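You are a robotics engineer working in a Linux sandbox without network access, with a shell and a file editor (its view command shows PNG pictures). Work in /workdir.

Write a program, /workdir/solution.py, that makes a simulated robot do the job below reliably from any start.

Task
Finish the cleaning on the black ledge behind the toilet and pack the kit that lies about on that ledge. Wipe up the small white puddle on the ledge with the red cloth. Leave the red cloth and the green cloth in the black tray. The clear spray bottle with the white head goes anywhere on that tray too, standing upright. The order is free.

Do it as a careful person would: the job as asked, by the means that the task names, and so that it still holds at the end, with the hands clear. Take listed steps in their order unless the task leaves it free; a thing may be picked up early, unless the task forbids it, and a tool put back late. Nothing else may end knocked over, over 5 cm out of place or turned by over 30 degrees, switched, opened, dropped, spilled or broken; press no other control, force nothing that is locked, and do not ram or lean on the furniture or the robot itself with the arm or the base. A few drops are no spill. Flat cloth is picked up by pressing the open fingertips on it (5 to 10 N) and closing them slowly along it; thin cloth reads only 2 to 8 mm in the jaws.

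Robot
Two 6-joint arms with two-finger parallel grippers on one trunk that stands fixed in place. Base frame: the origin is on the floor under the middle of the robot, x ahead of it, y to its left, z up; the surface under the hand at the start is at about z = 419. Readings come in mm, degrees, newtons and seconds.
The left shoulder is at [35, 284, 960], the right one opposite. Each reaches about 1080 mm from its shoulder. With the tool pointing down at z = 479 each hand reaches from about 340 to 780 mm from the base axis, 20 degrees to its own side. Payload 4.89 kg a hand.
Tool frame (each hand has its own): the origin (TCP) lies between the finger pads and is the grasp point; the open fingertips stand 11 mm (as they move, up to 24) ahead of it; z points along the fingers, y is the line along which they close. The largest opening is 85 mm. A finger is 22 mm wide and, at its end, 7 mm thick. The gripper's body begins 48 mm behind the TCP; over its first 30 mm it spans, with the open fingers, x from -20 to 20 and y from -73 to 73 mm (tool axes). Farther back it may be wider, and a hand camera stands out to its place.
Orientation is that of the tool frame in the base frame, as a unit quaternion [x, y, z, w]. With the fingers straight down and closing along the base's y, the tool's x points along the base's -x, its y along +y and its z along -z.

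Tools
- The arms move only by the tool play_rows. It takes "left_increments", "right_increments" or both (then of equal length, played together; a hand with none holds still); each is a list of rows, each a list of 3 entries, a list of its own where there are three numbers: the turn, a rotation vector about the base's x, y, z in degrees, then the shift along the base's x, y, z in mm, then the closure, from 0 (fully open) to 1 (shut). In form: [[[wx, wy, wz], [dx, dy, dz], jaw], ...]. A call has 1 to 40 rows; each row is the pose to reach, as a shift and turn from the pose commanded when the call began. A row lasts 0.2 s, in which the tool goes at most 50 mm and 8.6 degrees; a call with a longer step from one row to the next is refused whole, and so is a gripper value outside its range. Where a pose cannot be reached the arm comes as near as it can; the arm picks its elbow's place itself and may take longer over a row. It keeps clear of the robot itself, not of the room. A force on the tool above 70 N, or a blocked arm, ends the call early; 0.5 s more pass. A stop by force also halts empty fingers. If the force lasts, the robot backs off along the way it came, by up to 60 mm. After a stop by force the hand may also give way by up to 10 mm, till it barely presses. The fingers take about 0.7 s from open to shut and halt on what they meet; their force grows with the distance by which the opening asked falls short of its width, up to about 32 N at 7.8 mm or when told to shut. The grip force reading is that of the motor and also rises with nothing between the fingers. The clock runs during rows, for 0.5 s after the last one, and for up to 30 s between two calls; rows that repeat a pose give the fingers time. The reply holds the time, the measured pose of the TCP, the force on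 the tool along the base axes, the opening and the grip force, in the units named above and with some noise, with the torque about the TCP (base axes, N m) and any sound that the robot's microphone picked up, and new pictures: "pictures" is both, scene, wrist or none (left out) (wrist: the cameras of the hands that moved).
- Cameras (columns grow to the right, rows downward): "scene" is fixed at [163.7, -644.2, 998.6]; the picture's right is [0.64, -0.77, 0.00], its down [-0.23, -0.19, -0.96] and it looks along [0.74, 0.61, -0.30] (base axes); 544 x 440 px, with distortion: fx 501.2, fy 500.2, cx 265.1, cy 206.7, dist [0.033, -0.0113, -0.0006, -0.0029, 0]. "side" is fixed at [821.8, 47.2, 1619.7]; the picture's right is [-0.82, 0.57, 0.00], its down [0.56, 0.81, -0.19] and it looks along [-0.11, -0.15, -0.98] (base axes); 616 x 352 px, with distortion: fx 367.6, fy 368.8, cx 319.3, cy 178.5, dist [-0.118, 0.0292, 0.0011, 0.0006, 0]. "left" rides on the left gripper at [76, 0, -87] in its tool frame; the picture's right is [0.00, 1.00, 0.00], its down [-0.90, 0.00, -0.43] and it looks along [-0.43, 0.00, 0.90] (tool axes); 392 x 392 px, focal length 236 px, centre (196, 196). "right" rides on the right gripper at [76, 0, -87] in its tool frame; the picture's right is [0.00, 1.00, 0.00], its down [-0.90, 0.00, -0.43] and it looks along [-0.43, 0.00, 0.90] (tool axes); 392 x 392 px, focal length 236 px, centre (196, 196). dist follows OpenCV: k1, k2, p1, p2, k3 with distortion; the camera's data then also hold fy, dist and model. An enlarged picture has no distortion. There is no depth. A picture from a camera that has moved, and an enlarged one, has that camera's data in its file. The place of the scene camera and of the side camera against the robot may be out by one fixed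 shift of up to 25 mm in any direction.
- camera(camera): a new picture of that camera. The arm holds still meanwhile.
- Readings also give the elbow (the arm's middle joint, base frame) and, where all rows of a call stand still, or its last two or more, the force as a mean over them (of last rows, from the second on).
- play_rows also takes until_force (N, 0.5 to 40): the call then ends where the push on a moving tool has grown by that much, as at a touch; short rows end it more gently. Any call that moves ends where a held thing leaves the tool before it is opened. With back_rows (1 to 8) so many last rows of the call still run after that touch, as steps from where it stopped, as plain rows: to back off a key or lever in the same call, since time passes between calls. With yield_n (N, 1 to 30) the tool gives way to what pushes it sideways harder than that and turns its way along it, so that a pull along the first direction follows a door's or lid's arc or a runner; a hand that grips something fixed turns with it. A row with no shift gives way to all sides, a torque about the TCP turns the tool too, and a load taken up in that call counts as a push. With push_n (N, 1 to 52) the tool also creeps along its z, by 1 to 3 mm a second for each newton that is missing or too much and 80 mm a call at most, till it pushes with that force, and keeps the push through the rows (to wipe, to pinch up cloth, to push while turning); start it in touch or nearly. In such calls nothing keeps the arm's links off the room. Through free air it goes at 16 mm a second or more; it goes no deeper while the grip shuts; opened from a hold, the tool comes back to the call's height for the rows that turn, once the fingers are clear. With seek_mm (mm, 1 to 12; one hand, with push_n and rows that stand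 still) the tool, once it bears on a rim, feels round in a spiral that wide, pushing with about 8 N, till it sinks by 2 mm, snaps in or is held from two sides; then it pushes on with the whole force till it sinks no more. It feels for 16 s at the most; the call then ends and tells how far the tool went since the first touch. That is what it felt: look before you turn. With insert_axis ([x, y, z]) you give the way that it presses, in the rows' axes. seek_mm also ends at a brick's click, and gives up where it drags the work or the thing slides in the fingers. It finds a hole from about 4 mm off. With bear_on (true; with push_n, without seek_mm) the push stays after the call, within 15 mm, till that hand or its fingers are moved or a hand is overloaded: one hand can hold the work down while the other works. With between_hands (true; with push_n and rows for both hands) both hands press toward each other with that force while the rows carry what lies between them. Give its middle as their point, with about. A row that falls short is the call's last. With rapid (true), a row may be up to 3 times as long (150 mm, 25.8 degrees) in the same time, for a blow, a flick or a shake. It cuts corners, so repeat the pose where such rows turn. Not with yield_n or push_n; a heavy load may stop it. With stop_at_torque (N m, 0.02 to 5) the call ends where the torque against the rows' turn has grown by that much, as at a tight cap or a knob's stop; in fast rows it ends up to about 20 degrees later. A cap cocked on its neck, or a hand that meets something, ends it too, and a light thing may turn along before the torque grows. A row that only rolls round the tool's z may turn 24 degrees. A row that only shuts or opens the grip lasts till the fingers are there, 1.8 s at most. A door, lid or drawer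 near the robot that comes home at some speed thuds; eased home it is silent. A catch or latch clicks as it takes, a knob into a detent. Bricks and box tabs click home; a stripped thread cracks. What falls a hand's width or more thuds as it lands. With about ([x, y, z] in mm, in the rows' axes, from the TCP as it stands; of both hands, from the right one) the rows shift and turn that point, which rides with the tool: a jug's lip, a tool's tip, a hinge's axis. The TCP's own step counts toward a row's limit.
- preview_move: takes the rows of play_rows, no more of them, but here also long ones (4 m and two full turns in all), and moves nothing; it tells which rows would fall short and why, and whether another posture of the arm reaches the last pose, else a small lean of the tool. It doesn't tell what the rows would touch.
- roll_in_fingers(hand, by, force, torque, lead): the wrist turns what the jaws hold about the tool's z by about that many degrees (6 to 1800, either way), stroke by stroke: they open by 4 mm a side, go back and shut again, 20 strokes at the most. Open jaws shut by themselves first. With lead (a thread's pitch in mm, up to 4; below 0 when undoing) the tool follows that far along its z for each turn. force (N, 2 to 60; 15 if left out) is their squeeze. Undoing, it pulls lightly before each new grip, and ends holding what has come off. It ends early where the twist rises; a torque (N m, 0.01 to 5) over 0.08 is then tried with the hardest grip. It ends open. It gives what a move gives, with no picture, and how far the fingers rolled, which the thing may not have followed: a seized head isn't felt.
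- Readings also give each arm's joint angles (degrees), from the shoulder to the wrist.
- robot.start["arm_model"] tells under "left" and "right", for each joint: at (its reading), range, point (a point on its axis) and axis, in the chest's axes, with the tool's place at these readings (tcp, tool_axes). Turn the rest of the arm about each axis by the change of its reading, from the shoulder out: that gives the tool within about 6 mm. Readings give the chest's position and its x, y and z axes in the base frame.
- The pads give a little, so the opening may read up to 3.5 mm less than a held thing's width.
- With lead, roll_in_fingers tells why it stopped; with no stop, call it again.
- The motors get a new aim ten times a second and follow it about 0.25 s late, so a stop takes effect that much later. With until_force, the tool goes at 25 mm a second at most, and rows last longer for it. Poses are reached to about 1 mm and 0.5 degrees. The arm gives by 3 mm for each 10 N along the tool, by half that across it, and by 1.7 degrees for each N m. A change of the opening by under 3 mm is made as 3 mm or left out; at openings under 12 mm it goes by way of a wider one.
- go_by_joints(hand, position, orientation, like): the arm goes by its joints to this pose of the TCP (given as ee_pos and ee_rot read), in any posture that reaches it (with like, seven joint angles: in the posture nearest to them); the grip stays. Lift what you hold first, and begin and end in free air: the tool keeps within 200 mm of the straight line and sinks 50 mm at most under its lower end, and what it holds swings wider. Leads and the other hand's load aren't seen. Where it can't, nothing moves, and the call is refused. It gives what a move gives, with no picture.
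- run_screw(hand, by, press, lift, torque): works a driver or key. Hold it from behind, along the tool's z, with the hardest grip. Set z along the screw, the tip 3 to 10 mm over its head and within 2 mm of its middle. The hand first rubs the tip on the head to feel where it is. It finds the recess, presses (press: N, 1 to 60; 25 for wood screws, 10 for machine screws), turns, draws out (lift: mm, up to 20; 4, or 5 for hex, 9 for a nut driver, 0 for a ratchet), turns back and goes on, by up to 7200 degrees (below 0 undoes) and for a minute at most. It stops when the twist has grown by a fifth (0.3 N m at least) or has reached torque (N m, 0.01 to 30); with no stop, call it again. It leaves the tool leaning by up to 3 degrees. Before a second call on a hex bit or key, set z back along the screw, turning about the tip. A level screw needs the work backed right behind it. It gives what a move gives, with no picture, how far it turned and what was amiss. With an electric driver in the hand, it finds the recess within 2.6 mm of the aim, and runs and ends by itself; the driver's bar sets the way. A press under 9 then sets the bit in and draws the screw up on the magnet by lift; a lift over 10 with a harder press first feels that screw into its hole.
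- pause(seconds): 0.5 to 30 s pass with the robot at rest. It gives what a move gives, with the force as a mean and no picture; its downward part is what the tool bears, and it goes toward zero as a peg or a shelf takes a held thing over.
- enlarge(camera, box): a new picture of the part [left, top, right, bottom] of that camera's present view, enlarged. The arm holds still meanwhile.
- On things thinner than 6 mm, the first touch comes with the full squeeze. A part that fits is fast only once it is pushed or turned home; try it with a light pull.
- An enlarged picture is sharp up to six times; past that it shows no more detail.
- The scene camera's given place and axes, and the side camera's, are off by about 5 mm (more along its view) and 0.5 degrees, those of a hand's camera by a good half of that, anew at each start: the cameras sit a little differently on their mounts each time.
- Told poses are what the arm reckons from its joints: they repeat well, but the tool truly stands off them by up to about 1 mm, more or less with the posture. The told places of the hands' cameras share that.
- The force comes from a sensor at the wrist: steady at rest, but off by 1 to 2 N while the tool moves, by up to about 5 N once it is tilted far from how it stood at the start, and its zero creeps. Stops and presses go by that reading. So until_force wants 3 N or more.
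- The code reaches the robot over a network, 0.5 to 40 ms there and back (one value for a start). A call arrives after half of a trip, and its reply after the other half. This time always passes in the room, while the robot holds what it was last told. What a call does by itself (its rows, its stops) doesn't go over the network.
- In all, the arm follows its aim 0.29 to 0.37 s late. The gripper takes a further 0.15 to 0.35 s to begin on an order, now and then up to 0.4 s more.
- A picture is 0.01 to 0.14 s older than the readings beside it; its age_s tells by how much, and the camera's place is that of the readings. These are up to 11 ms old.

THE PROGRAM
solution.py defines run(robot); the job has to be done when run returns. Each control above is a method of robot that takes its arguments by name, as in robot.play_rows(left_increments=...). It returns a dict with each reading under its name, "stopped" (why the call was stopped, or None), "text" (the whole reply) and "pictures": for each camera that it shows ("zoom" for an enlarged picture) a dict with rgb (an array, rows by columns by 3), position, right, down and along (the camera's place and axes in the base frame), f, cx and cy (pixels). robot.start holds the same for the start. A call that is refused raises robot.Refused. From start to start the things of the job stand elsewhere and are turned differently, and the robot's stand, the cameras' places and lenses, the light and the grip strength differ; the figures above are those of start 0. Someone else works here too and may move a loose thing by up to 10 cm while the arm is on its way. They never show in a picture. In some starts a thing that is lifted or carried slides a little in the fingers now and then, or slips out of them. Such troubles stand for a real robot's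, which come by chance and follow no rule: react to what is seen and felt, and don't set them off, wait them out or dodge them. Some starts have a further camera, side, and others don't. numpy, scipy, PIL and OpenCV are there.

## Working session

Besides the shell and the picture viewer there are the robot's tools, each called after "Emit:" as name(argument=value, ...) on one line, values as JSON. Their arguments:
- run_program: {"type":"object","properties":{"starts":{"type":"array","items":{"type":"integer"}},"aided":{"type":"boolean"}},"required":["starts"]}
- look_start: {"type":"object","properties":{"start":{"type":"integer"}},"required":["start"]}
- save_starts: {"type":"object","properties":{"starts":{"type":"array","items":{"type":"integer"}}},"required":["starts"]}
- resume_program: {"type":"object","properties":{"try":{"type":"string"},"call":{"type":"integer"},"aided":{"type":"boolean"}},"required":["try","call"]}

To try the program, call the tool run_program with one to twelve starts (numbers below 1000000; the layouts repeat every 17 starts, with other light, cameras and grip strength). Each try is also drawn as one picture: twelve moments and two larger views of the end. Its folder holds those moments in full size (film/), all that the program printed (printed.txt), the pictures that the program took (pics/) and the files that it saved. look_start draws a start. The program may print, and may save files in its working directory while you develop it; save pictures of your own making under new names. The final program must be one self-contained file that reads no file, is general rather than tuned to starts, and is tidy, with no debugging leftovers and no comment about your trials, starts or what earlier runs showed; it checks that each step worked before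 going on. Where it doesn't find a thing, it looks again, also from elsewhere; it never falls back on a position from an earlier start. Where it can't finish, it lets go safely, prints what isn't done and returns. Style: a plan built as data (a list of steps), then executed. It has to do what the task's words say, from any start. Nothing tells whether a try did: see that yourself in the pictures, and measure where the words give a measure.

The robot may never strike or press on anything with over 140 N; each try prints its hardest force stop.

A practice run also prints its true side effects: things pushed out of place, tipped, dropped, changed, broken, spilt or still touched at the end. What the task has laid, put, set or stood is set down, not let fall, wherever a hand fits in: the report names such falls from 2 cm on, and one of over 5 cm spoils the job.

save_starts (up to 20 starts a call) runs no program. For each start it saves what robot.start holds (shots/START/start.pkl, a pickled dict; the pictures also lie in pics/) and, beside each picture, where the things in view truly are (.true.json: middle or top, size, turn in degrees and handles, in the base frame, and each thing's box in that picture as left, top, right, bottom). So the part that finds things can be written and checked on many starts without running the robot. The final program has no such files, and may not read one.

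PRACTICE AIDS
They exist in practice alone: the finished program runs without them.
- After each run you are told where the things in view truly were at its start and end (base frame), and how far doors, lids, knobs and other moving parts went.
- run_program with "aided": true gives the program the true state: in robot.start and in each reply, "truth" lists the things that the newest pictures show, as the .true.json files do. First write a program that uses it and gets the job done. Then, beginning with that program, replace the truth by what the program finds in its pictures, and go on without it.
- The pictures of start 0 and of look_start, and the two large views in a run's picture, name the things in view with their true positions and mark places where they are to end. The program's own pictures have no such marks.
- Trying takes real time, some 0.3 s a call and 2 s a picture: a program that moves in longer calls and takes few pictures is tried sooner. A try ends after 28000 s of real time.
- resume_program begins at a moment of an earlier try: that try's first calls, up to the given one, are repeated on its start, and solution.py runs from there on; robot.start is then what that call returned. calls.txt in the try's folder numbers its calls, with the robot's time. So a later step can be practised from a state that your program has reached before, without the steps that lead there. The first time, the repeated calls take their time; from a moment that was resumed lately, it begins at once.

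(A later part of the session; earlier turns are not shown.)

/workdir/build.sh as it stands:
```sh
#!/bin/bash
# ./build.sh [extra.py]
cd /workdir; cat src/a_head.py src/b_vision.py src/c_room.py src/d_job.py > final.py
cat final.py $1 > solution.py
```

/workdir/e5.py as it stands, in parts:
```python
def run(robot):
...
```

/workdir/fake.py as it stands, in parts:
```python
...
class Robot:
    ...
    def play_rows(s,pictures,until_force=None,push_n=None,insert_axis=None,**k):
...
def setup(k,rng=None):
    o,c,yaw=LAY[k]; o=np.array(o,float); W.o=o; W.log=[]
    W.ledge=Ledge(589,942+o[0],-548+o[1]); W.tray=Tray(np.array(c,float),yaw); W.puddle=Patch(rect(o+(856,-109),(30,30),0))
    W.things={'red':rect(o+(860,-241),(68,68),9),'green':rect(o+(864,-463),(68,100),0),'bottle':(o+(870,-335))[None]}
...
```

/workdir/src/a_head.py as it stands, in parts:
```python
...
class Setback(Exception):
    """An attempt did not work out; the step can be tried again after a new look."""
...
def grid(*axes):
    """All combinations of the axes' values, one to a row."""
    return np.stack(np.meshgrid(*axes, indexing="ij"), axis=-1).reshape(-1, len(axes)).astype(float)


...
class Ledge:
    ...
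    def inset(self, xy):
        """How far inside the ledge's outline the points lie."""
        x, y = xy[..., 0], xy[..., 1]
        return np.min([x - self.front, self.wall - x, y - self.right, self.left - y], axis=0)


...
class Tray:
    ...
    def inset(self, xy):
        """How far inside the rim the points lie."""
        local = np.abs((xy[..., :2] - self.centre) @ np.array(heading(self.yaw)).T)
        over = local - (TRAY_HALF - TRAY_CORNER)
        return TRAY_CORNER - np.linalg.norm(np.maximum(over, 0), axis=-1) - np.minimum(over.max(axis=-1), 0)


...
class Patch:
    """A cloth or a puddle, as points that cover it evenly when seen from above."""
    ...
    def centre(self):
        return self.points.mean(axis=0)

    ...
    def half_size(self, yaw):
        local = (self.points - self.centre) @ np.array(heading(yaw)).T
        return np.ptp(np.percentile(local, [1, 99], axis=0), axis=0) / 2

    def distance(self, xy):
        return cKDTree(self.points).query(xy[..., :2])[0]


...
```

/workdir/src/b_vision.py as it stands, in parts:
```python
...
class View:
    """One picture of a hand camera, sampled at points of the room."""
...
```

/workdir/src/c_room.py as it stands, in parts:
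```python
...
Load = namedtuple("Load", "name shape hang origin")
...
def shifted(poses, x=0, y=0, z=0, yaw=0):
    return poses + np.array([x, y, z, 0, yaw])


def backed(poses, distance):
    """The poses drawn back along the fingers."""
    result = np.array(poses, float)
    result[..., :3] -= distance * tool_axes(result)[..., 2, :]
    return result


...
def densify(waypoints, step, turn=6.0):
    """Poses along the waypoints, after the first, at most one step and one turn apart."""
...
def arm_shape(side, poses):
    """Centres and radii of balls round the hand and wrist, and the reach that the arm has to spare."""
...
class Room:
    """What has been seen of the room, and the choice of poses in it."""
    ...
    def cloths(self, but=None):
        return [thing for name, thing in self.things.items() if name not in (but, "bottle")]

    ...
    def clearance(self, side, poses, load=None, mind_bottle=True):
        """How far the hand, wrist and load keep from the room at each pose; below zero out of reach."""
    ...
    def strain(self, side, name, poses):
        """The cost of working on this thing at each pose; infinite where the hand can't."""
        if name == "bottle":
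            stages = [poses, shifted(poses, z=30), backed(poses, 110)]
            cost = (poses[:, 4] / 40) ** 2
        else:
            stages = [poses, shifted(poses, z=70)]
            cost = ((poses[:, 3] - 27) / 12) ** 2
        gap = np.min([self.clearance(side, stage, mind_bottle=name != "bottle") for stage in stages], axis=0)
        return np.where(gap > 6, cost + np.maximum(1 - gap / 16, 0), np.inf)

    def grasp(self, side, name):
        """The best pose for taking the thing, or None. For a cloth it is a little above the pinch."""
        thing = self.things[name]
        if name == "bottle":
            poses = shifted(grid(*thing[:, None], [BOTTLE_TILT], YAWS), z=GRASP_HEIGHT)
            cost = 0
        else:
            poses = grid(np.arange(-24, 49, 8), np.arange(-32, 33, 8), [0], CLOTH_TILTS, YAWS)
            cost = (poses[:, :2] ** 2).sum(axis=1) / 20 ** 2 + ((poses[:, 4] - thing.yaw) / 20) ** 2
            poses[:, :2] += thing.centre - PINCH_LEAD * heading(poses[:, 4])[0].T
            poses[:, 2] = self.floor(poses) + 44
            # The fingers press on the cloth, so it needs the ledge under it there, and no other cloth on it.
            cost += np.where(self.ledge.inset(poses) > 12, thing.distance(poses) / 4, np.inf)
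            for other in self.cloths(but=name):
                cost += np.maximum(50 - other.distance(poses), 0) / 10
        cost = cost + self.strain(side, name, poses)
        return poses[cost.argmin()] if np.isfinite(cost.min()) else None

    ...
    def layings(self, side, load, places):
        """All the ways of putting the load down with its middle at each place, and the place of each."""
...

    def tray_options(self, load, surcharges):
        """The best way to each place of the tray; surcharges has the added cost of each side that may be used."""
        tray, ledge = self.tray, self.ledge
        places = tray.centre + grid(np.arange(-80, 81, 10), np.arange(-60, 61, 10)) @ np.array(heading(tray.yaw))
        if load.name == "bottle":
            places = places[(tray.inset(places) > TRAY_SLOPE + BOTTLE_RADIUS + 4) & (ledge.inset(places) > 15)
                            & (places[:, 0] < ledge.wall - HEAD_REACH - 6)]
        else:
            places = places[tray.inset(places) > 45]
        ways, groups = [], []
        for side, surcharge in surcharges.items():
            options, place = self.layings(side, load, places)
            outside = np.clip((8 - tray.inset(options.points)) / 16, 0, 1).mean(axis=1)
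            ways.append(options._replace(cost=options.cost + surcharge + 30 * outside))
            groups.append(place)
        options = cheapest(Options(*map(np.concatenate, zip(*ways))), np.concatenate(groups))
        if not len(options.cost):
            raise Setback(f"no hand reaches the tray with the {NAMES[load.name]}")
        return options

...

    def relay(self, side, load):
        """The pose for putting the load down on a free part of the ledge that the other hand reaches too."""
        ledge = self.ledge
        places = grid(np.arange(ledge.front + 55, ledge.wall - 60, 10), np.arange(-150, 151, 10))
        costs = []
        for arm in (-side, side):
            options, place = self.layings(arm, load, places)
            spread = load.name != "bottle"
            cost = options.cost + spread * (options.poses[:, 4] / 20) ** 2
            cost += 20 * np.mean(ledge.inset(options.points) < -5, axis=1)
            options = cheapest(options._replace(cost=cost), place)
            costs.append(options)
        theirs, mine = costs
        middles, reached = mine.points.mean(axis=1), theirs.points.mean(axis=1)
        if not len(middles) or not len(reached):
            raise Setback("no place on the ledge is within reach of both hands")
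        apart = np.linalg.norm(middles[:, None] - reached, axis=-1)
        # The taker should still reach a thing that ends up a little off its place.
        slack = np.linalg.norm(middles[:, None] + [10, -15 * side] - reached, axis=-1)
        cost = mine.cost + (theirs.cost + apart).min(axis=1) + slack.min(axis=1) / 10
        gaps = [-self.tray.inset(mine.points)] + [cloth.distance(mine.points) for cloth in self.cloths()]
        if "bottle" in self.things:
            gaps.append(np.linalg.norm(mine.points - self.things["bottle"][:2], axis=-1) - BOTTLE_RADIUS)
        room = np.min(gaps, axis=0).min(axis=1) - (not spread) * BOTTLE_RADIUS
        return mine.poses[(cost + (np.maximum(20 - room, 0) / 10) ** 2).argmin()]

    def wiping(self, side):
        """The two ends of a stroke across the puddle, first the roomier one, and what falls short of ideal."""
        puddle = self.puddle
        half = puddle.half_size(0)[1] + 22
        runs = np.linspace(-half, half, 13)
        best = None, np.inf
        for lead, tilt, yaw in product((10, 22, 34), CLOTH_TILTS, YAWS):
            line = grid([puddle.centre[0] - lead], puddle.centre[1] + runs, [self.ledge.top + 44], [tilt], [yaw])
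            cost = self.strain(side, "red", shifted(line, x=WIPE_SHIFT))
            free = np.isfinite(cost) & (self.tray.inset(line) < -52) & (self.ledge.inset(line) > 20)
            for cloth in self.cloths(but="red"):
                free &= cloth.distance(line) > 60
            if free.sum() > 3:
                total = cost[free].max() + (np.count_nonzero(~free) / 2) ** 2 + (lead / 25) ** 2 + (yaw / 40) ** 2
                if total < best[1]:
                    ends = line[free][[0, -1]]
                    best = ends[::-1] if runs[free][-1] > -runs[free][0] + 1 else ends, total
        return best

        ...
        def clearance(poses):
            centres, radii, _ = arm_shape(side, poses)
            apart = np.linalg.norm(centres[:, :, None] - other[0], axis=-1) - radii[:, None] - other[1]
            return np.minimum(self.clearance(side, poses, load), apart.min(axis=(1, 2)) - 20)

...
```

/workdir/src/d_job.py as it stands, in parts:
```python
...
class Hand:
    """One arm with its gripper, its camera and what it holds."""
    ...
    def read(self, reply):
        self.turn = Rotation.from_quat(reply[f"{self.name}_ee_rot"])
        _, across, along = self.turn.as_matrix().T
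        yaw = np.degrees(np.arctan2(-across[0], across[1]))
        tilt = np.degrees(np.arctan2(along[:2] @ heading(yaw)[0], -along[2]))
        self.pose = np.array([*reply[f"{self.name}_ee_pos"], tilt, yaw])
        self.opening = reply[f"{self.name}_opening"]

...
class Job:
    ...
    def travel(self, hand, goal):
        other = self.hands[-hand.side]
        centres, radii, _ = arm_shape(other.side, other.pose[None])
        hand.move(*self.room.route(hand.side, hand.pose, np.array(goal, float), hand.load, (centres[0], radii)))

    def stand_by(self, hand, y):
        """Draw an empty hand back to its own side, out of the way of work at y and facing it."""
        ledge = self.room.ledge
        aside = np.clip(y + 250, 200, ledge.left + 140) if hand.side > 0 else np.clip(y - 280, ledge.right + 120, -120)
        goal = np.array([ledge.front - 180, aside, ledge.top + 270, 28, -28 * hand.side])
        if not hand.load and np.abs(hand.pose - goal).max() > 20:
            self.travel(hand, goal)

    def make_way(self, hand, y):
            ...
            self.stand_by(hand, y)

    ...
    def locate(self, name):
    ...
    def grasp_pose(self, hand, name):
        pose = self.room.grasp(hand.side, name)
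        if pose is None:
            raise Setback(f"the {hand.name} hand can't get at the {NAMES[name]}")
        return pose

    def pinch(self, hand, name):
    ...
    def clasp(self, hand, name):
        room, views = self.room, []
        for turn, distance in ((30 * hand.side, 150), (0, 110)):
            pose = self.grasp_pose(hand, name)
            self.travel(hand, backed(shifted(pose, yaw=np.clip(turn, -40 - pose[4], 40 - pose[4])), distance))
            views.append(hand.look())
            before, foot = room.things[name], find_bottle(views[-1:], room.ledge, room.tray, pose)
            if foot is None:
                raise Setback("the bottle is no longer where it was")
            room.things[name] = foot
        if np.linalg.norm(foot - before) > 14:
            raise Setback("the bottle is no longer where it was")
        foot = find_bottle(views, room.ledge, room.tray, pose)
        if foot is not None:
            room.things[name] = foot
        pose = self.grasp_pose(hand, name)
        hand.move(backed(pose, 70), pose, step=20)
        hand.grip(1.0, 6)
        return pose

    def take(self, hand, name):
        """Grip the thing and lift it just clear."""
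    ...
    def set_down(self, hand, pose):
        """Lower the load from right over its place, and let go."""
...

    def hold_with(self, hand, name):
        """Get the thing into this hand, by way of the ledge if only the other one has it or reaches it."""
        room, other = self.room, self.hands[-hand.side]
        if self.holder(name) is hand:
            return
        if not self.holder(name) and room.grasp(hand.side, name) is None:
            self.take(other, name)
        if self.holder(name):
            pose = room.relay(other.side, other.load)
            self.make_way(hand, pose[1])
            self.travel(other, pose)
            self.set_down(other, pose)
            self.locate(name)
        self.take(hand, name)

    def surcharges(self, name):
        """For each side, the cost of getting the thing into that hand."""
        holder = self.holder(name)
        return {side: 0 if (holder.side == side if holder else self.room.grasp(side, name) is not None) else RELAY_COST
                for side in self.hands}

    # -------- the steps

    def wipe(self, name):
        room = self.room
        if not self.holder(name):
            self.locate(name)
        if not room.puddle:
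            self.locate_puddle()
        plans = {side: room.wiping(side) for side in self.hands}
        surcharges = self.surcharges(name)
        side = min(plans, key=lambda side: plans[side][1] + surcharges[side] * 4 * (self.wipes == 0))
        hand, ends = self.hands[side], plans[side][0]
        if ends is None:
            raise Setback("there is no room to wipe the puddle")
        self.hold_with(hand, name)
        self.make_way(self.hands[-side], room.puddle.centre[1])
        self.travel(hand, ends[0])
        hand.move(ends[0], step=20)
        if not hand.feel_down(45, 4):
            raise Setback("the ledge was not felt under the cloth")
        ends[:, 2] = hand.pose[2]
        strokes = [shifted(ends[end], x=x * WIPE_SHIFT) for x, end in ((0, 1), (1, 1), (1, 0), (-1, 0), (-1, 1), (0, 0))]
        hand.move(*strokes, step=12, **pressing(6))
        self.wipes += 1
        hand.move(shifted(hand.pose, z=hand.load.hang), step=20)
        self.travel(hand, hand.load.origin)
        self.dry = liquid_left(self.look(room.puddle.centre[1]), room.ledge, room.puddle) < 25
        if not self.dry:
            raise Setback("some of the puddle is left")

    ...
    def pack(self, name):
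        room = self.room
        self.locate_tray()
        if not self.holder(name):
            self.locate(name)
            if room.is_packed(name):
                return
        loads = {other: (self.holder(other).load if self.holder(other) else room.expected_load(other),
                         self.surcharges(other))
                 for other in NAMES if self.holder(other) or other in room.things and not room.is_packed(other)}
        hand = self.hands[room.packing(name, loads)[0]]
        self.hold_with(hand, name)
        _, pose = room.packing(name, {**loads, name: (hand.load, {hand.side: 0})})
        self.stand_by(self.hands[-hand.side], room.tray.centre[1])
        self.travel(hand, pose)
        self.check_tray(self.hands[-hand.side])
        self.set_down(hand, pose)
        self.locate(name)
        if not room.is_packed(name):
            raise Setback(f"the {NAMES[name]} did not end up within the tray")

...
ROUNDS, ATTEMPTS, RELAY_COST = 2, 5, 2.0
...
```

View /workdir/v/a.png

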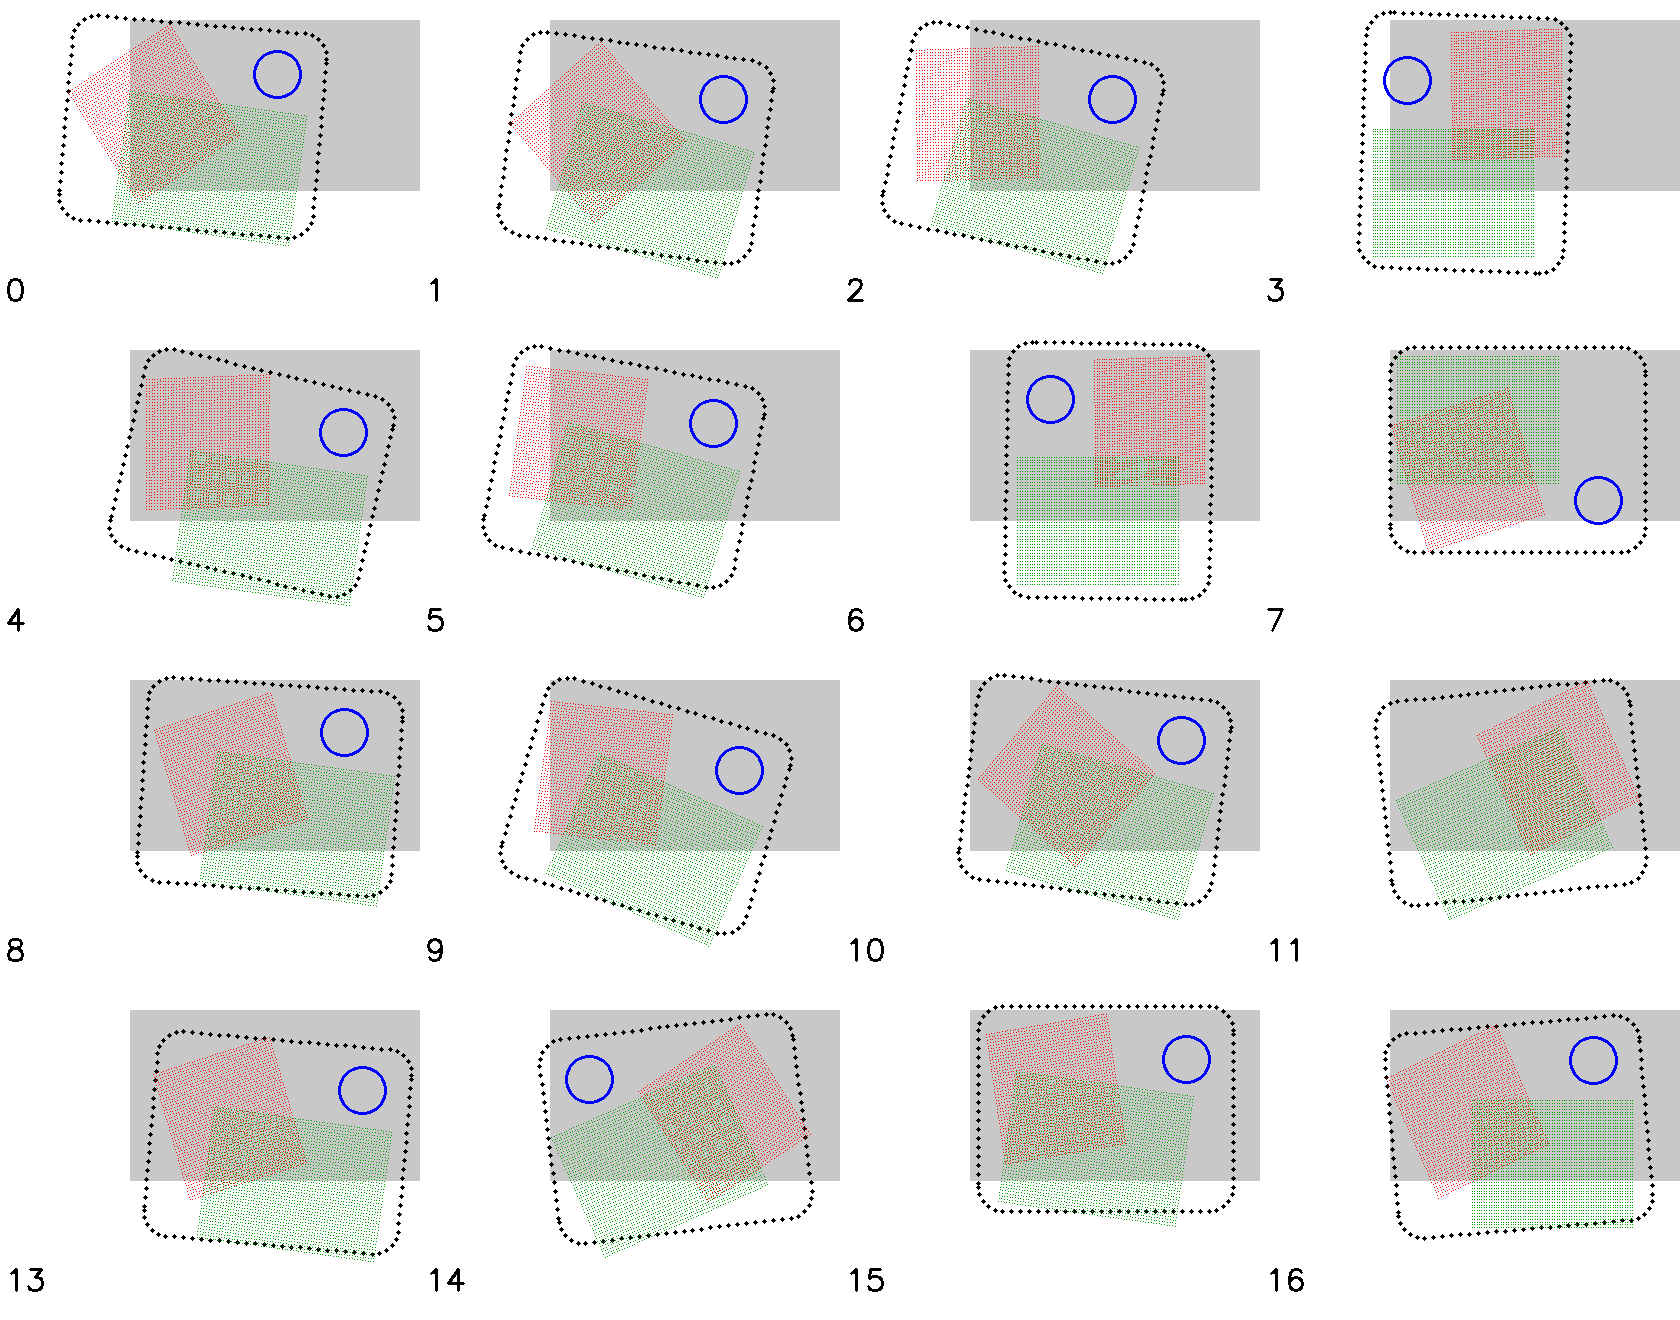

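```bash
cd /workdir && cat > t9.py <<'E'
import sys
src=open('fake.py').read().split("if __name__")[0]; exec(src)
old=Room.route
def route(s,side,start,goal,load,other):
    try: return old(s,side,start,goal,load,other)
    except Setback:
        P=densify([start,goal],40); print(side,start,goal,load and load.name,other[0][0]); print(s.clearance(side,P,load)); print(arm_shape(side,P)[2]); raise SystemExit
Room.route=route
setup(int(sys.argv[1])); run(Robot())
E
python3 t9.py 11
```

```text
find the ledge and the tray
wipe up the puddle with the red cloth
lay the red cloth in the tray
stand the spray bottle on the tray
1 [642. 200. 859.  28. -28.] [ 764. -215.  759.   60.   30.] None [ 622. -287.  855.]
[232. 228. 224. 208. 174. 143. 115.  92.  75.  67.  69.  -6.]
[387. 370. 348. 321. 290. 256. 217. 176. 133.  88.  42.  -5.]
```

```bash
cd /workdir && python3 - <<'E'
p='src/c_room.py'; s=open(p).read()
s=s.replace('''        return np.where(gap > 6, cost + np.maximum(1 - gap / 16, 0), np.inf)
''','''        stretch = np.maximum(1 - arm_shape(side, poses)[2] / 40, 0) ** 2
        return np.where(gap > 6, cost + stretch + np.maximum(1 - gap / 16, 0), np.inf)
''')
s=s.replace('''"""The best pose for taking the thing, or None. For a cloth it is a little above the pinch."""''','''"""The best pose for taking the thing, and its cost. For a cloth it is a little above the pinch."""''')
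s=s.replace('''        return poses[cost.argmin()] if np.isfinite(cost.min()) else None''','''        return poses[cost.argmin()], cost.min()''')
a=s.index('    def relay('); b=s.index('    def wiping(')
s=s[:a]+'''    def relay(self, side, load):
        """The pose for putting the load down on a free part of the ledge that the other hand reaches too."""
        ledge, is_cloth = self.ledge, load.name != "bottle"
        places = grid(np.arange(ledge.front + 55, ledge.wall - 60, 10), np.arange(-150, 151, 10))
        taking, place = self.layings(-side, load, places + [10, 20 * side])
        taking_cost = np.full(len(places), 50.0)
        np.minimum.at(taking_cost, place, taking.cost + is_cloth * (taking.poses[:, 4] / 20) ** 2)
        _, poses, points, cost = self.layings(side, load, places)[0]
        cost += taking_cost[place] + is_cloth * (poses[:, 4] / 20) ** 2 + (poses[:, 1] / 200) ** 2
        cost += 20 * np.clip((8 - ledge.inset(points)) / 16, 0, 1).mean(axis=1)
        gaps = [-self.tray.inset(points)] + [cloth.distance(points) for cloth in self.cloths()]
        if "bottle" in self.things:
            gaps.append(np.linalg.norm(points - self.things["bottle"][:2], axis=-1) - BOTTLE_RADIUS)
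        cost += (np.maximum((20 if is_cloth else 55) - np.min(gaps, axis=(0, 2)), 0) / 10) ** 2
        if cost.min() > 40:
            raise Setback("no free place on the ledge is within reach of both hands")
        return poses[cost.argmin()]

'''+s[b:]
open(p,'w').write(s)
p='src/d_job.py'; s=open(p).read()
s=s.replace('''        pose = self.room.grasp(hand.side, name)
        if pose is None:''','''        pose, cost = self.room.grasp(hand.side, name)
        if np.isinf(cost):''')
s=s.replace('''        for turn, distance in ((30 * hand.side, 150), (0, 110)):
            pose = self.grasp_pose(hand, name)
            self.travel(hand, backed(shifted(pose, yaw=np.clip(turn, -40 - pose[4], 40 - pose[4])), distance))
''','''        for turns, distance in (((-30, 30), 150), ((0,), 110)):
            pose = self.grasp_pose(hand, name)
            looks = backed([shifted(pose, yaw=turn) for turn in turns], distance)
            self.travel(hand, looks[room.clearance(hand.side, looks).argmax()])
''')
a=s.index('    def hold_with('); b=s.index('    # -------- the steps')
s=s[:a]+'''    def efforts(self, name):
        """For each side, the cost of getting the thing into that hand, directly or by way of the other."""
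        holder = self.holder(name)
        direct = {side: (0 if holder is hand else np.inf) if holder else self.room.grasp(side, name)[1]
                  for side, hand in self.hands.items()}
        return {side: min(direct[side], direct[-side] + RELAY_COST) for side in direct}

    def hold_with(self, hand, name):
        """Get the thing into this hand, by way of the ledge if only the other one has it or reaches it."""
        room, other = self.room, self.hands[-hand.side]
        if self.holder(name) is hand:
            return
        if not self.holder(name) and room.grasp(hand.side, name)[1] > self.efforts(name)[hand.side]:
            self.take(other, name)
        if self.holder(name):
            pose = room.relay(other.side, other.load)
            self.make_way(hand, pose[1])
            self.travel(other, pose)
            self.set_down(other, pose)
            self.locate(name)
        self.take(hand, name)

'''+s[b:]
s=s.replace('surcharges = self.surcharges(name)','efforts = self.efforts(name)').replace('surcharges[side] * 4 *','efforts[side] * 3 *').replace('self.surcharges(other)','self.efforts(other)')
s=s.replace('''        goal = np.array([ledge.front - 180, aside, ledge.top + 270, 28, -28 * hand.side])''','''        back = 180 + np.clip(250 - hand.side * (aside - y), 0, 100)
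        goal = np.array([ledge.front - back, aside, ledge.top + 270, 28, -28 * hand.side])''')
open(p,'w').write(s)
E
sed -i 's/surcharges/efforts/g; s/surcharge/effort/g' src/c_room.py; python3 fake.py | sed 's/y-0/y0/g; s/\[ /[/g; s/\.//g' | cut -c1-420
```

```text
0 sim 146 held 47 cpu 29 r-take red [838 -234] y0 t30 | wipe x-12 y-5249 yaw-0 | r-put [826 203] y40 t30 | r-take bottle [870 -335] y0 t60 | r-put [888  97] y8 t60 | r-take green [850 -464] y0 t25 | r-put [780 168] y-8 t25 []
1 sim 160 held 46 cpu 28 r-take red [838 -234] y0 t30 | wipe x-12 y-5249 yaw-0 | r-put [805 115] y0 t30 | r-take bottle [870 -335] y0 t60 | r-put [827 -30] y0 t60 | l-take bottle [827 -30] y0 t60 | l-put [883 220] y0 t60 | r-take green [850 -464] y0 t25 | r-put [763 184] y0 t30 []
2 sim 147 held 47 cpu 26 r-take red [838 -234] y0 t30 | wipe x-12 y-5249 yaw-0 | r-put [813 212] y40 t30 | r-take bottle [870 -335] y0 t60 | r-put [863 102] y0 t60 | r-take green [850 -464] y0 t25 | r-put [761 174] y-16 t25 []
3 sim 206 held 62 cpu 35 r-take red [838 -234] y0 t30 | wipe x-12 y-5249 yaw16 | r-put [825 -82] y0 t30 | l-take red [825 -92] y8 t30 | l-put [846 129] y0 t25 | r-take bottle [870 -335] y0 t60 | r-put [827 -90] y0 t60 | l-take bottle [827 -90] y0 t60 | l-put [881 228] y0 t60 | r-take green [850 -464] y0 t25 | r-put [833 -90] y0 t30 | l-take green [825 -90] y0 t30 | l-put [747 182] y0 t25 []
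4 sim 167 held 54 cpu 32 r-take red [838 -234] y0 t30 | wipe x-12 y-5241 yaw0 | r-put [761  93] y40 t30 | r-take bottle [870 -335] y0 t60 | r-put [859  32] y16 t60 | r-take green [850 -464] y0 t25 | r-put [833 -130] y0 t25 | l-take green [825 -130] y0 t25 | l-put [836 161] y-16 t25 []
5 sim 149 held 47 cpu 27 r-take red [838 -234] y0 t30 | wipe x-12 y-5249 yaw-0 | r-put [820 200] y40 t30 | r-take bottle [870 -335] y0 t60 | r-put [869  81] y0 t60 | r-take green [850 -464] y0 t25 | r-put [768 163] y-16 t25 []
6 sim 204 held 61 cpu 34 r-take red [838 -234] y0 t30 | wipe x-12 y-5249 yaw16 | r-put [825 -82] y0 t30 | l-take red [825 -92] y8 t30 | l-put [848  66] y0 t25 | r-take bottle [870 -335] y0 t60 | r-put [827 -90] y0 t60 | l-take bottle [827 -90] y0 t60 | l-put [892 165] y0 t60 | r-take green [850 -464] y0 t25 | r-put [833 -110] y0 t30 | l-take green [825 -110] y0 t30 | l-put [749 117] y0 t25 []
7 sim 165 held 55 cpu 34 r-take red [838 -234] y0 t30 | wipe x-12 y-5241 yaw-0 | r-put [799 172] y8 t30 | r-take bottle [870 -335] y0 t60 | r-put [792  37] y0 t60 | r-take green [850 -464] y0 t25 | r-put [833 -120] y0 t25 | l-take green [825 -110] y-8 t30 | l-put [849 164] y0 t25 []
8 sim 141 held 44 cpu 29 r-take red [838 -234] y0 t30 | wipe x-12 y-5232 yaw-0 | r-put [824 146] y16 t30 | r-take bottle [870 -335] y0 t60 | r-put [890  31] y8 t60 | r-take green [850 -464] y0 t25 | r-put [779  80] y-8 t25 []
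9 sim 148 held 46 cpu 29 r-take red [838 -234] y0 t30 | wipe x-12 y-5249 yaw-0 | r-put [815 177] y40 t30 | r-take bottle [870 -335] y0 t60 | r-put [852  56] y0 t60 | r-take green [850 -464] y0 t25 | r-put [756 135] y-16 t25 []
10 sim 164 held 54 cpu 35 r-take red [838 -234] y0 t30 | wipe x-12 y-5241 yaw-0 | r-put [825 -92] y0 t25 | l-take red [825 -102] y8 t25 | l-put [848 180] y-8 t25 | r-take bottle [870 -335] y0 t60 | r-put [882  33] y16 t60 | r-take green [850 -464] y0 t25 | r-put [775  97] y-8 t30 []
11 sim 165 held 46 cpu 29 r-take red [838 -234] y0 t30 | wipe x-12 y-5249 yaw0 | r-put [811  73] y24 t30 | r-take bottle [870 -335] y0 t60 | r-put [827 -100] y0 t60 | l-take bottle [827 -100] y0 t60 | l-put [881 200] y0 t60 | r-take green [850 -464] y0 t25 | r-put [785 125] y24 t35 []
13 sim 142 held 44 cpu 28 r-take red [838 -234] y0 t30 | wipe x-24 y-5224 yaw-0 | r-put [799 138] y16 t30 | r-take bottle [870 -335] y0 t60 | r-put [862  12] y0 t60 | r-take green [850 -464] y0 t25 | r-put [754  83] y-8 t25 []
14 sim 161 held 46 cpu 28 r-take red [838 -234] y0 t30 | wipe x-12 y-5249 yaw8 | r-put [806  71] y16 t35 | r-take bottle [870 -335] y0 t60 | r-put [827 -70] y0 t60 | l-take bottle [827 -70] y0 t60 | l-put [874 196] y0 t60 | r-take green [850 -464] y0 t25 | r-put [767 130] y16 t35 []
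15 sim 206 held 78 cpu 50 r-take red [838 -234] y0 t30 | wipe x-12 y-5232 yaw-0 | r-put [801 167] y0 t30 | r-take bottle [870 -335] y0 t60 | r-put [793  29] y0 t60 | r-take green [850 -464] y0 t25 | r-put [850 -464] y0 t25 | r-take green [841 -464] y0 t25 | r-put [841 149] y0 t35 ['  setback: no clear way for the hand', '  setback: no clear way for the hand', '  setback: no clear way for the hand', '  setback: no cle
16 sim 204 held 62 cpu 41 r-take red [838 -234] y0 t30 | wipe x-24 y-5241 yaw24 | r-put [825 -132] y0 t30 | l-take red [825 -142] y8 t30 | l-put [828 176] y8 t25 | r-take bottle [870 -335] y0 t60 | r-put [827 -140] y0 t60 | l-take bottle [827 -140] y0 t60 | l-put [892  42] y0 t60 | r-take green [850 -464] y0 t25 | r-put [833 -140] y0 t30 | l-take green [825 -140] y0 t30 | l-put [771 140] y8 t25 []
```

```bash
cd /workdir && python3 - <<'E'
p='src/c_room.py'; s=open(p).read()
s=s.replace('''            ways.append(options._replace(cost=options.cost + effort + 30 * outside))
''','''            # A bottle in front would bar the way to the rest of the tray.
            in_front = (load.name == "bottle") * np.maximum(tray.centre[0] + 25 - options.poses[:, 0], 0)
            ways.append(options._replace(cost=options.cost + effort + 30 * outside + in_front / 10))
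''')
open(p,'w').write(s)
E
python3 fake.py 7 15 1| sed 's/y-0/y0/g; s/\[ /[/g; s/\.//g' | cut -c1-420
cat > dbg.py <<'E'


# ---- development logging
import pickle as _pk, time as _tm, sys as _sys
np.set_printoptions(precision=1, suppress=True, linewidth=220)
_T0 = _tm.time(); _S = {"n": 0, "calls": 0}
def _log(*a):
    with open("log.txt", "a") as f: print(f"[{_tm.time()-_T0:4.0f}]", *a, file=f)
def _who():
    f = _sys._getframe(2); out = []
    while f and len(out) < 3:
        if f.f_code.co_name not in ("move", "play", "_play", "attempt", "carry_out", "run", "<lambda>", "look", "_look", "w"): out.append(f.f_code.co_name)
        f = f.f_back
    return "<".join(out)
def _play(self, rows, **o):
    try: r = self.robot.play_rows(**{f"{self.name}_increments": rows}, pictures="none", **o)
    except self.robot.Refused as e:
        _log("REFUSED", e); raise Setback(f"a move was refused: {e}") from e
    self.read(r); _S["calls"] += 1; h = self.name
    ex = [x for x in r["text"].split("\n") if not x.startswith(("left_", "right_", "time_s", "chest", "right joints", "left joints", "stopped"))]
    _log(f"#{_S['calls']} t={r['time_s']} {h[0]} {_who()} n={len(rows)} {self.pose} F={r[h+'_force']} o={self.opening} {r['stopped'] or ''} {ex or ''}")
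    return r["stopped"]
Hand.play = _play
def _look(self):
    r = self.robot.camera(camera=self.name); p = r["pictures"][self.name]; _S["n"] += 1; _S["calls"] += 1
    tag = f"p{_S['n']:02d}_{self.name[0]}_{_who().split('<')[0]}"
    cv2.imwrite(tag + ".png", p["rgb"][:, :, ::-1]); _pk.dump((p, r.get("truth")), open(tag + ".pkl", "wb"))
    _log(f"#{_S['calls']} look {tag}")
    return View(p)
Hand.look = _look
def _show(x):
    if isinstance(x, Patch): return f"Patch(c={x.centre} yaw={x.yaw:.0f} half={x.half_size(x.yaw)} anchor={x.anchor})"
    if isinstance(x, Tray): return f"Tray({x.centre} {x.yaw:.1f})"
    if isinstance(x, Ledge): return f"Ledge({x.top:.1f} {x.wall:.1f} {x.right:.1f})"
    if isinstance(x, Load): return f"Load({x.name} mid={x.shape.mean(0)} half={np.ptp(x.shape,axis=0)/2} hang={x.hang:.0f})"
    if isinstance(x, tuple): return ", ".join(map(_show, x))
    return f"{x:.2f}" if isinstance(x, float) else str(x)
def _wrap(f):
    def w(*a, **k):
        r = f(*a, **k); _log("   ", f.__name__, [x for x in a if isinstance(x, str)] or "", _show(r)); return r
    return w
for _n in ("find_ledge", "fit_tray", "find_cloth", "find_bottle", "find_puddle", "liquid_left"): globals()[_n] = _wrap(globals()[_n])
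for _n in ("packing", "relay"): setattr(Room, _n, _wrap(getattr(Room, _n)))
_print = print
def print(*a, **k):
    if k: return _print(*a, **k)
    _log("**", *a)
    if "setback" in str(a[0]) or "one" in str(a[0]).lower(): _print(*a)
E
./build.sh dbg.py
```

```text
7 sim 142 held 45 cpu 31 r-take red [838 -234] y0 t30 | wipe x-12 y-5241 yaw-0 | r-put [829 142] y32 t30 | r-take bottle [870 -335] y0 t60 | r-put [892  37] y8 t60 | r-take green [850 -464] y0 t25 | r-put [779 101] y-16 t25 []
15 sim 142 held 45 cpu 31 r-take red [838 -234] y0 t30 | wipe x-12 y-5232 yaw-0 | r-put [840 164] y8 t30 | r-take bottle [870 -335] y0 t60 | r-put [893  29] y0 t60 | r-take green [850 -464] y0 t25 | r-put [789 121] y-8 t25 []
1 sim 160 held 46 cpu 29 r-take red [838 -234] y0 t30 | wipe x-12 y-5249 yaw-0 | r-put [805 115] y0 t30 | r-take bottle [870 -335] y0 t60 | r-put [827 -30] y0 t60 | l-take bottle [827 -30] y0 t60 | l-put [883 220] y0 t60 | r-take green [850 -464] y0 t25 | r-put [763 184] y0 t30 []
```

Emit:
run_program(starts=[34,37,47,52])

```text
start 34: the program ran to its end; ended at 176 s after 104 calls; force stops 0; side effects: none; picture: runs/008_start34/film.png
truly, at the start (base frame, mm): cleaning cloth middle [860.0, -241.0, 595.0], its own corners [[787.0, -189.0, 591.0], [786.0, -201.0, 591.0], [786.0, -199.0, 595.0], [792.0, -189.0, 596.0]], 27% lying open; tray middle [835.0, 182.0, 597.0], turned -95.0 degrees; cleaning cloth middle [864.0, -463.0, 598.0], its own corners [[809.0, -363.0, 591.0], [807.0, -378.0, 596.0], [792.0, -377.0, 599.0], [817.0, -367.0, 605.0]], 28% lying open; plain spray bottle middle [870.0, -335.0, 671.0], turned -90.0 degrees; plain spray head middle [870.0, -329.0, 695.0], turned -90.0 degrees; plain spray trigger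 middle [870.0, -310.0, 763.0], turned to -0.0 degrees (shut 0.0, open 22.0); flush button middle [885.0, -240.0, 998.0], slid to -0.0 (shut 0.0, open 12.0); hand spray middle [718.0, 152.0, 445.0], turned -90.0 degrees; hand spray trigger middle [760.0, 152.0, 465.0], turned to -0.0 degrees (shut 0.0, open 10.0); squeegee middle [640.0, -860.0, 812.0], turned -2.0 degrees
truly, at the end (base frame, mm): cleaning cloth middle [851.0, 230.0, 606.0], its own corners [[783.0, 213.0, 594.0], [780.0, 240.0, 595.0], [778.0, 246.0, 597.0], [783.0, 258.0, 598.0]], 19% lying open; tray middle [835.0, 182.0, 597.0], turned -95.0 degrees; cleaning cloth middle [797.0, 148.0, 615.0], its own corners [[739.0, 197.0, 605.0], [739.0, 186.0, 604.0], [725.0, 195.0, 612.0], [751.0, 210.0, 606.0]], 20% lying open; plain spray bottle middle [895.0, 108.0, 675.0], turned -79.0 degrees; flush button middle [885.0, -240.0, 998.0], slid to -0.0 (shut 0.0, open 12.0); plain spray trigger middle [890.0, 132.0, 767.0], turned to -0.0 degrees (shut 0.0, open 22.0); plain spray head middle [893.0, 114.0, 699.0], turned -79.0 degrees; hand spray middle [718.0, 152.0, 445.0], turned -90.0 degrees; hand spray trigger middle [760.0, 152.0, 465.0], turned to -0.0 degrees (shut 0.0, open 10.0)
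truly, parts that move: plain spray trigger turns from 0 (shut) to 22 (open) degrees: -0 at the start, -0 to -0 on the way, -0 at the end; flush button slides from 0 (shut) to 12 (open) mm: -0 at the start, -0 to -0 on the way, -0 at the end; hand spray trigger turns from 0 (shut) to 10 (open) degrees: -0 at the start, -0 to -0 on the way, -0 at the end; toilet lid turns from 0 (shut) to 99 (open) degrees: -0 at the start, -0 to -0 on the way, -0 at the end; toilet seat turns from 0 (shut) to 97 (open) degrees: -0 at the start, -0 to -0 on the way, -0 at the end; angle valve knob turns from 0 (shut) to 90 (open) degrees: 90 at the start, 90 to 90 on the way, 90 at the end
All done.

start 37: the program ran to its end; ended at 254 s after 150 calls; force stops 0; side effects: none; picture: runs/008_start37/film.png
truly, at the start (base frame, mm): cleaning cloth middle [960.0, -141.0, 595.0], its own corners [[887.0, -90.0, 591.0], [886.0, -101.0, 591.0], [886.0, -99.0, 595.0], [892.0, -90.0, 596.0]], 27% lying open; tray middle [919.0, 270.0, 597.0], turned -2.0 degrees; cleaning cloth middle [964.0, -363.0, 598.0], its own corners [[909.0, -263.0, 591.0], [907.0, -279.0, 596.0], [892.0, -277.0, 599.0], [917.0, -267.0, 605.0]], 28% lying open; plain spray bottle middle [970.0, -235.0, 671.0], turned -90.0 degrees; hand spray middle [818.0, 252.0, 445.0], turned -90.0 degrees; hand spray trigger middle [860.0, 252.0, 465.0], turned to -0.0 degrees (shut 0.0, open 10.0)
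truly, at the end (base frame, mm): cleaning cloth middle [970.0, 315.0, 609.0], its own corners [[913.0, 340.0, 594.0], [916.0, 353.0, 594.0], [918.0, 362.0, 595.0], [923.0, 363.0, 594.0]], 21% lying open; tray middle [919.0, 270.0, 597.0], turned -2.0 degrees; cleaning cloth middle [859.0, 260.0, 616.0], its own corners [[795.0, 280.0, 608.0], [795.0, 271.0, 609.0], [779.0, 283.0, 621.0], [799.0, 294.0, 606.0]], 19% lying open; plain spray bottle middle [979.0, 213.0, 675.0], turned -82.0 degrees; plain spray trigger middle [976.0, 237.0, 767.0], turned to -0.0 degrees (shut 0.0, open 22.0); plain spray head middle [978.0, 219.0, 699.0], turned -82.0 degrees; flush button middle [985.0, -140.0, 998.0], slid to -0.0 (shut 0.0, open 12.0); hand spray middle [818.0, 252.0, 445.0], turned -90.0 degrees; hand spray trigger middle [860.0, 252.0, 465.0], turned to -0.0 degrees (shut 0.0, open 10.0)
truly, parts that move: hand spray trigger turns from 0 (shut) to 10 (open) degrees: -0 at the start, -0 to -0 on the way, -0 at the end; plain spray trigger turns from 0 (shut) to 22 (open) degrees: -0 at the start, -0 to -0 on the way, -0 at the end; flush button slides from 0 (shut) to 12 (open) mm: -0 at the start, -0 to -0 on the way, -0 at the end; toilet lid turns from 0 (shut) to 99 (open) degrees: -0 at the start, -0 to -0 on the way, -0 at the end; angle valve knob turns from 0 (shut) to 90 (open) degrees: 90 at the start, 90 to 90 on the way, 90 at the end; toilet seat turns from 0 (shut) to 97 (open) degrees: -0 at the start, -0 to -0 on the way, -0 at the end
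All done.

start 47: the program ran to its end; ended at 165 s after 104 calls; force stops 0; side effects: none; picture: runs/008_start47/film.png
truly, at the start (base frame, mm): cleaning cloth middle [960.0, -291.0, 595.0], its own corners [[887.0, -239.0, 591.0], [886.0, -251.0, 591.0], [886.0, -249.0, 595.0], [892.0, -239.0, 596.0]], 27% lying open; tray middle [909.0, 47.0, 597.0], turned -95.0 degrees; cleaning cloth middle [964.0, -513.0, 598.0], its own corners [[909.0, -413.0, 591.0], [907.0, -428.0, 596.0], [892.0, -427.0, 599.0], [917.0, -417.0, 605.0]], 28% lying open; plain spray bottle middle [970.0, -385.0, 671.0], turned -90.0 degrees; plain spray head middle [970.0, -379.0, 695.0], turned -90.0 degrees; plain spray trigger middle [970.0, -360.0, 763.0], turned to -0.0 degrees (shut 0.0, open 22.0); flush button middle [985.0, -290.0, 998.0], slid to -0.0 (shut 0.0, open 12.0); hand spray middle [818.0, 102.0, 445.0], turned -90.0 degrees; hand spray trigger middle [860.0, 102.0, 465.0], turned to -0.0 degrees (shut 0.0, open 10.0)
truly, at the end (base frame, mm): cleaning cloth middle [932.0, 84.0, 604.0], its own corners [[863.0, 71.0, 596.0], [868.0, 96.0, 599.0], [867.0, 106.0, 596.0], [872.0, 105.0, 594.0]], 20% lying open; tray middle [909.0, 47.0, 597.0], turned -95.0 degrees; cleaning cloth middle [890.0, 86.0, 625.0], its own corners [[829.0, 139.0, 595.0], [830.0, 123.0, 599.0], [818.0, 119.0, 604.0], [836.0, 141.0, 603.0]], 19% lying open; plain spray bottle middle [967.0, -38.0, 675.0], turned -90.0 degrees; flush button middle [985.0, -290.0, 998.0], slid to -0.0 (shut 0.0, open 12.0); plain spray head middle [967.0, -32.0, 699.0], turned -90.0 degrees; plain spray trigger middle [967.0, -13.0, 767.0], turned to -0.0 degrees (shut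 0.0, open 22.0); hand spray middle [818.0, 102.0, 445.0], turned -90.0 degrees
truly, parts that move: plain spray trigger turns from 0 (shut) to 22 (open) degrees: -0 at the start, -0 to -0 on the way, -0 at the end; flush button slides from 0 (shut) to 12 (open) mm: -0 at the start, -0 to -0 on the way, -0 at the end; hand spray trigger turns from 0 (shut) to 10 (open) degrees: -0 at the start, -0 to -0 on the way, -0 at the end; toilet lid turns from 0 (shut) to 99 (open) degrees: -0 at the start, -0 to -0 on the way, -0 at the end; toilet seat turns from 0 (shut) to 97 (open) degrees: -0 at the start, -0 to -0 on the way, -0 at the end; angle valve knob turns from 0 (shut) to 90 (open) degrees: 90 at the start, 90 to 90 on the way, 90 at the end
All done.

start 52: the program ran to its end; ended at 194 s after 115 calls; force stops 0; side effects: none; picture: runs/008_start52/film.png
truly, at the start (base frame, mm): cleaning cloth middle [910.0, -241.0, 595.0], its own corners [[837.0, -190.0, 591.0], [836.0, -201.0, 591.0], [836.0, -199.0, 595.0], [842.0, -190.0, 596.0]], 27% lying open; tray middle [864.0, 159.0, 597.0], turned -98.0 degrees; cleaning cloth middle [914.0, -463.0, 598.0], its own corners [[859.0, -363.0, 591.0], [857.0, -379.0, 596.0], [842.0, -377.0, 599.0], [867.0, -367.0, 605.0]], 28% lying open; plain spray bottle middle [920.0, -335.0, 671.0], turned -90.0 degrees; plain spray head middle [920.0, -329.0, 695.0], turned -90.0 degrees; plain spray trigger middle [920.0, -310.0, 763.0], turned to -0.0 degrees (shut 0.0, open 22.0); flush button middle [935.0, -240.0, 998.0], slid to -0.0 (shut 0.0, open 12.0); toilet lid middle [550.0, -227.0, 412.0], turned to -0.0 degrees (shut 0.0, open 99.0)
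truly, at the end (base frame, mm): cleaning cloth middle [893.0, 117.0, 605.0], its own corners [[830.0, 143.0, 594.0], [840.0, 164.0, 594.0], [850.0, 186.0, 594.0], [860.0, 193.0, 594.0]], 23% lying open; tray middle [864.0, 159.0, 597.0], turned -98.0 degrees; cleaning cloth middle [844.0, 136.0, 630.0], its own corners [[809.0, 180.0, 595.0], [804.0, 173.0, 599.0], [788.0, 185.0, 598.0], [804.0, 187.0, 597.0]], 16% lying open; plain spray bottle middle [938.0, 230.0, 675.0], turned -82.0 degrees; plain spray trigger middle [935.0, 254.0, 767.0], turned to -0.0 degrees (shut 0.0, open 22.0); plain spray head middle [938.0, 236.0, 699.0], turned -82.0 degrees; flush button middle [935.0, -240.0, 998.0], slid to -0.0 (shut 0.0, open 12.0); hand spray middle [768.0, 152.0, 445.0], turned -90.0 degrees; hand spray trigger middle [810.0, 152.0, 465.0], turned to -0.0 degrees (shut 0.0, open 10.0)
truly, parts that move: plain spray trigger turns from 0 (shut) to 22 (open) degrees: -0 at the start, -0 to -0 on the way, -0 at the end; flush button slides from 0 (shut) to 12 (open) mm: -0 at the start, -0 to -0 on the way, -0 at the end; toilet lid turns from 0 (shut) to 99 (open) degrees: -0 at the start, -0 to -0 on the way, -0 at the end; hand spray trigger turns from 0 (shut) to 10 (open) degrees: -0 at the start, -0 to -0 on the way, -0 at the end; toilet seat turns from 0 (shut) to 97 (open) degrees: -0 at the start, -0 to -0 on the way, -0 at the end; angle valve knob turns from 0 (shut) to 90 (open) degrees: 90 at the start, 90 to 90 on the way, 90 at the end
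All done.
```

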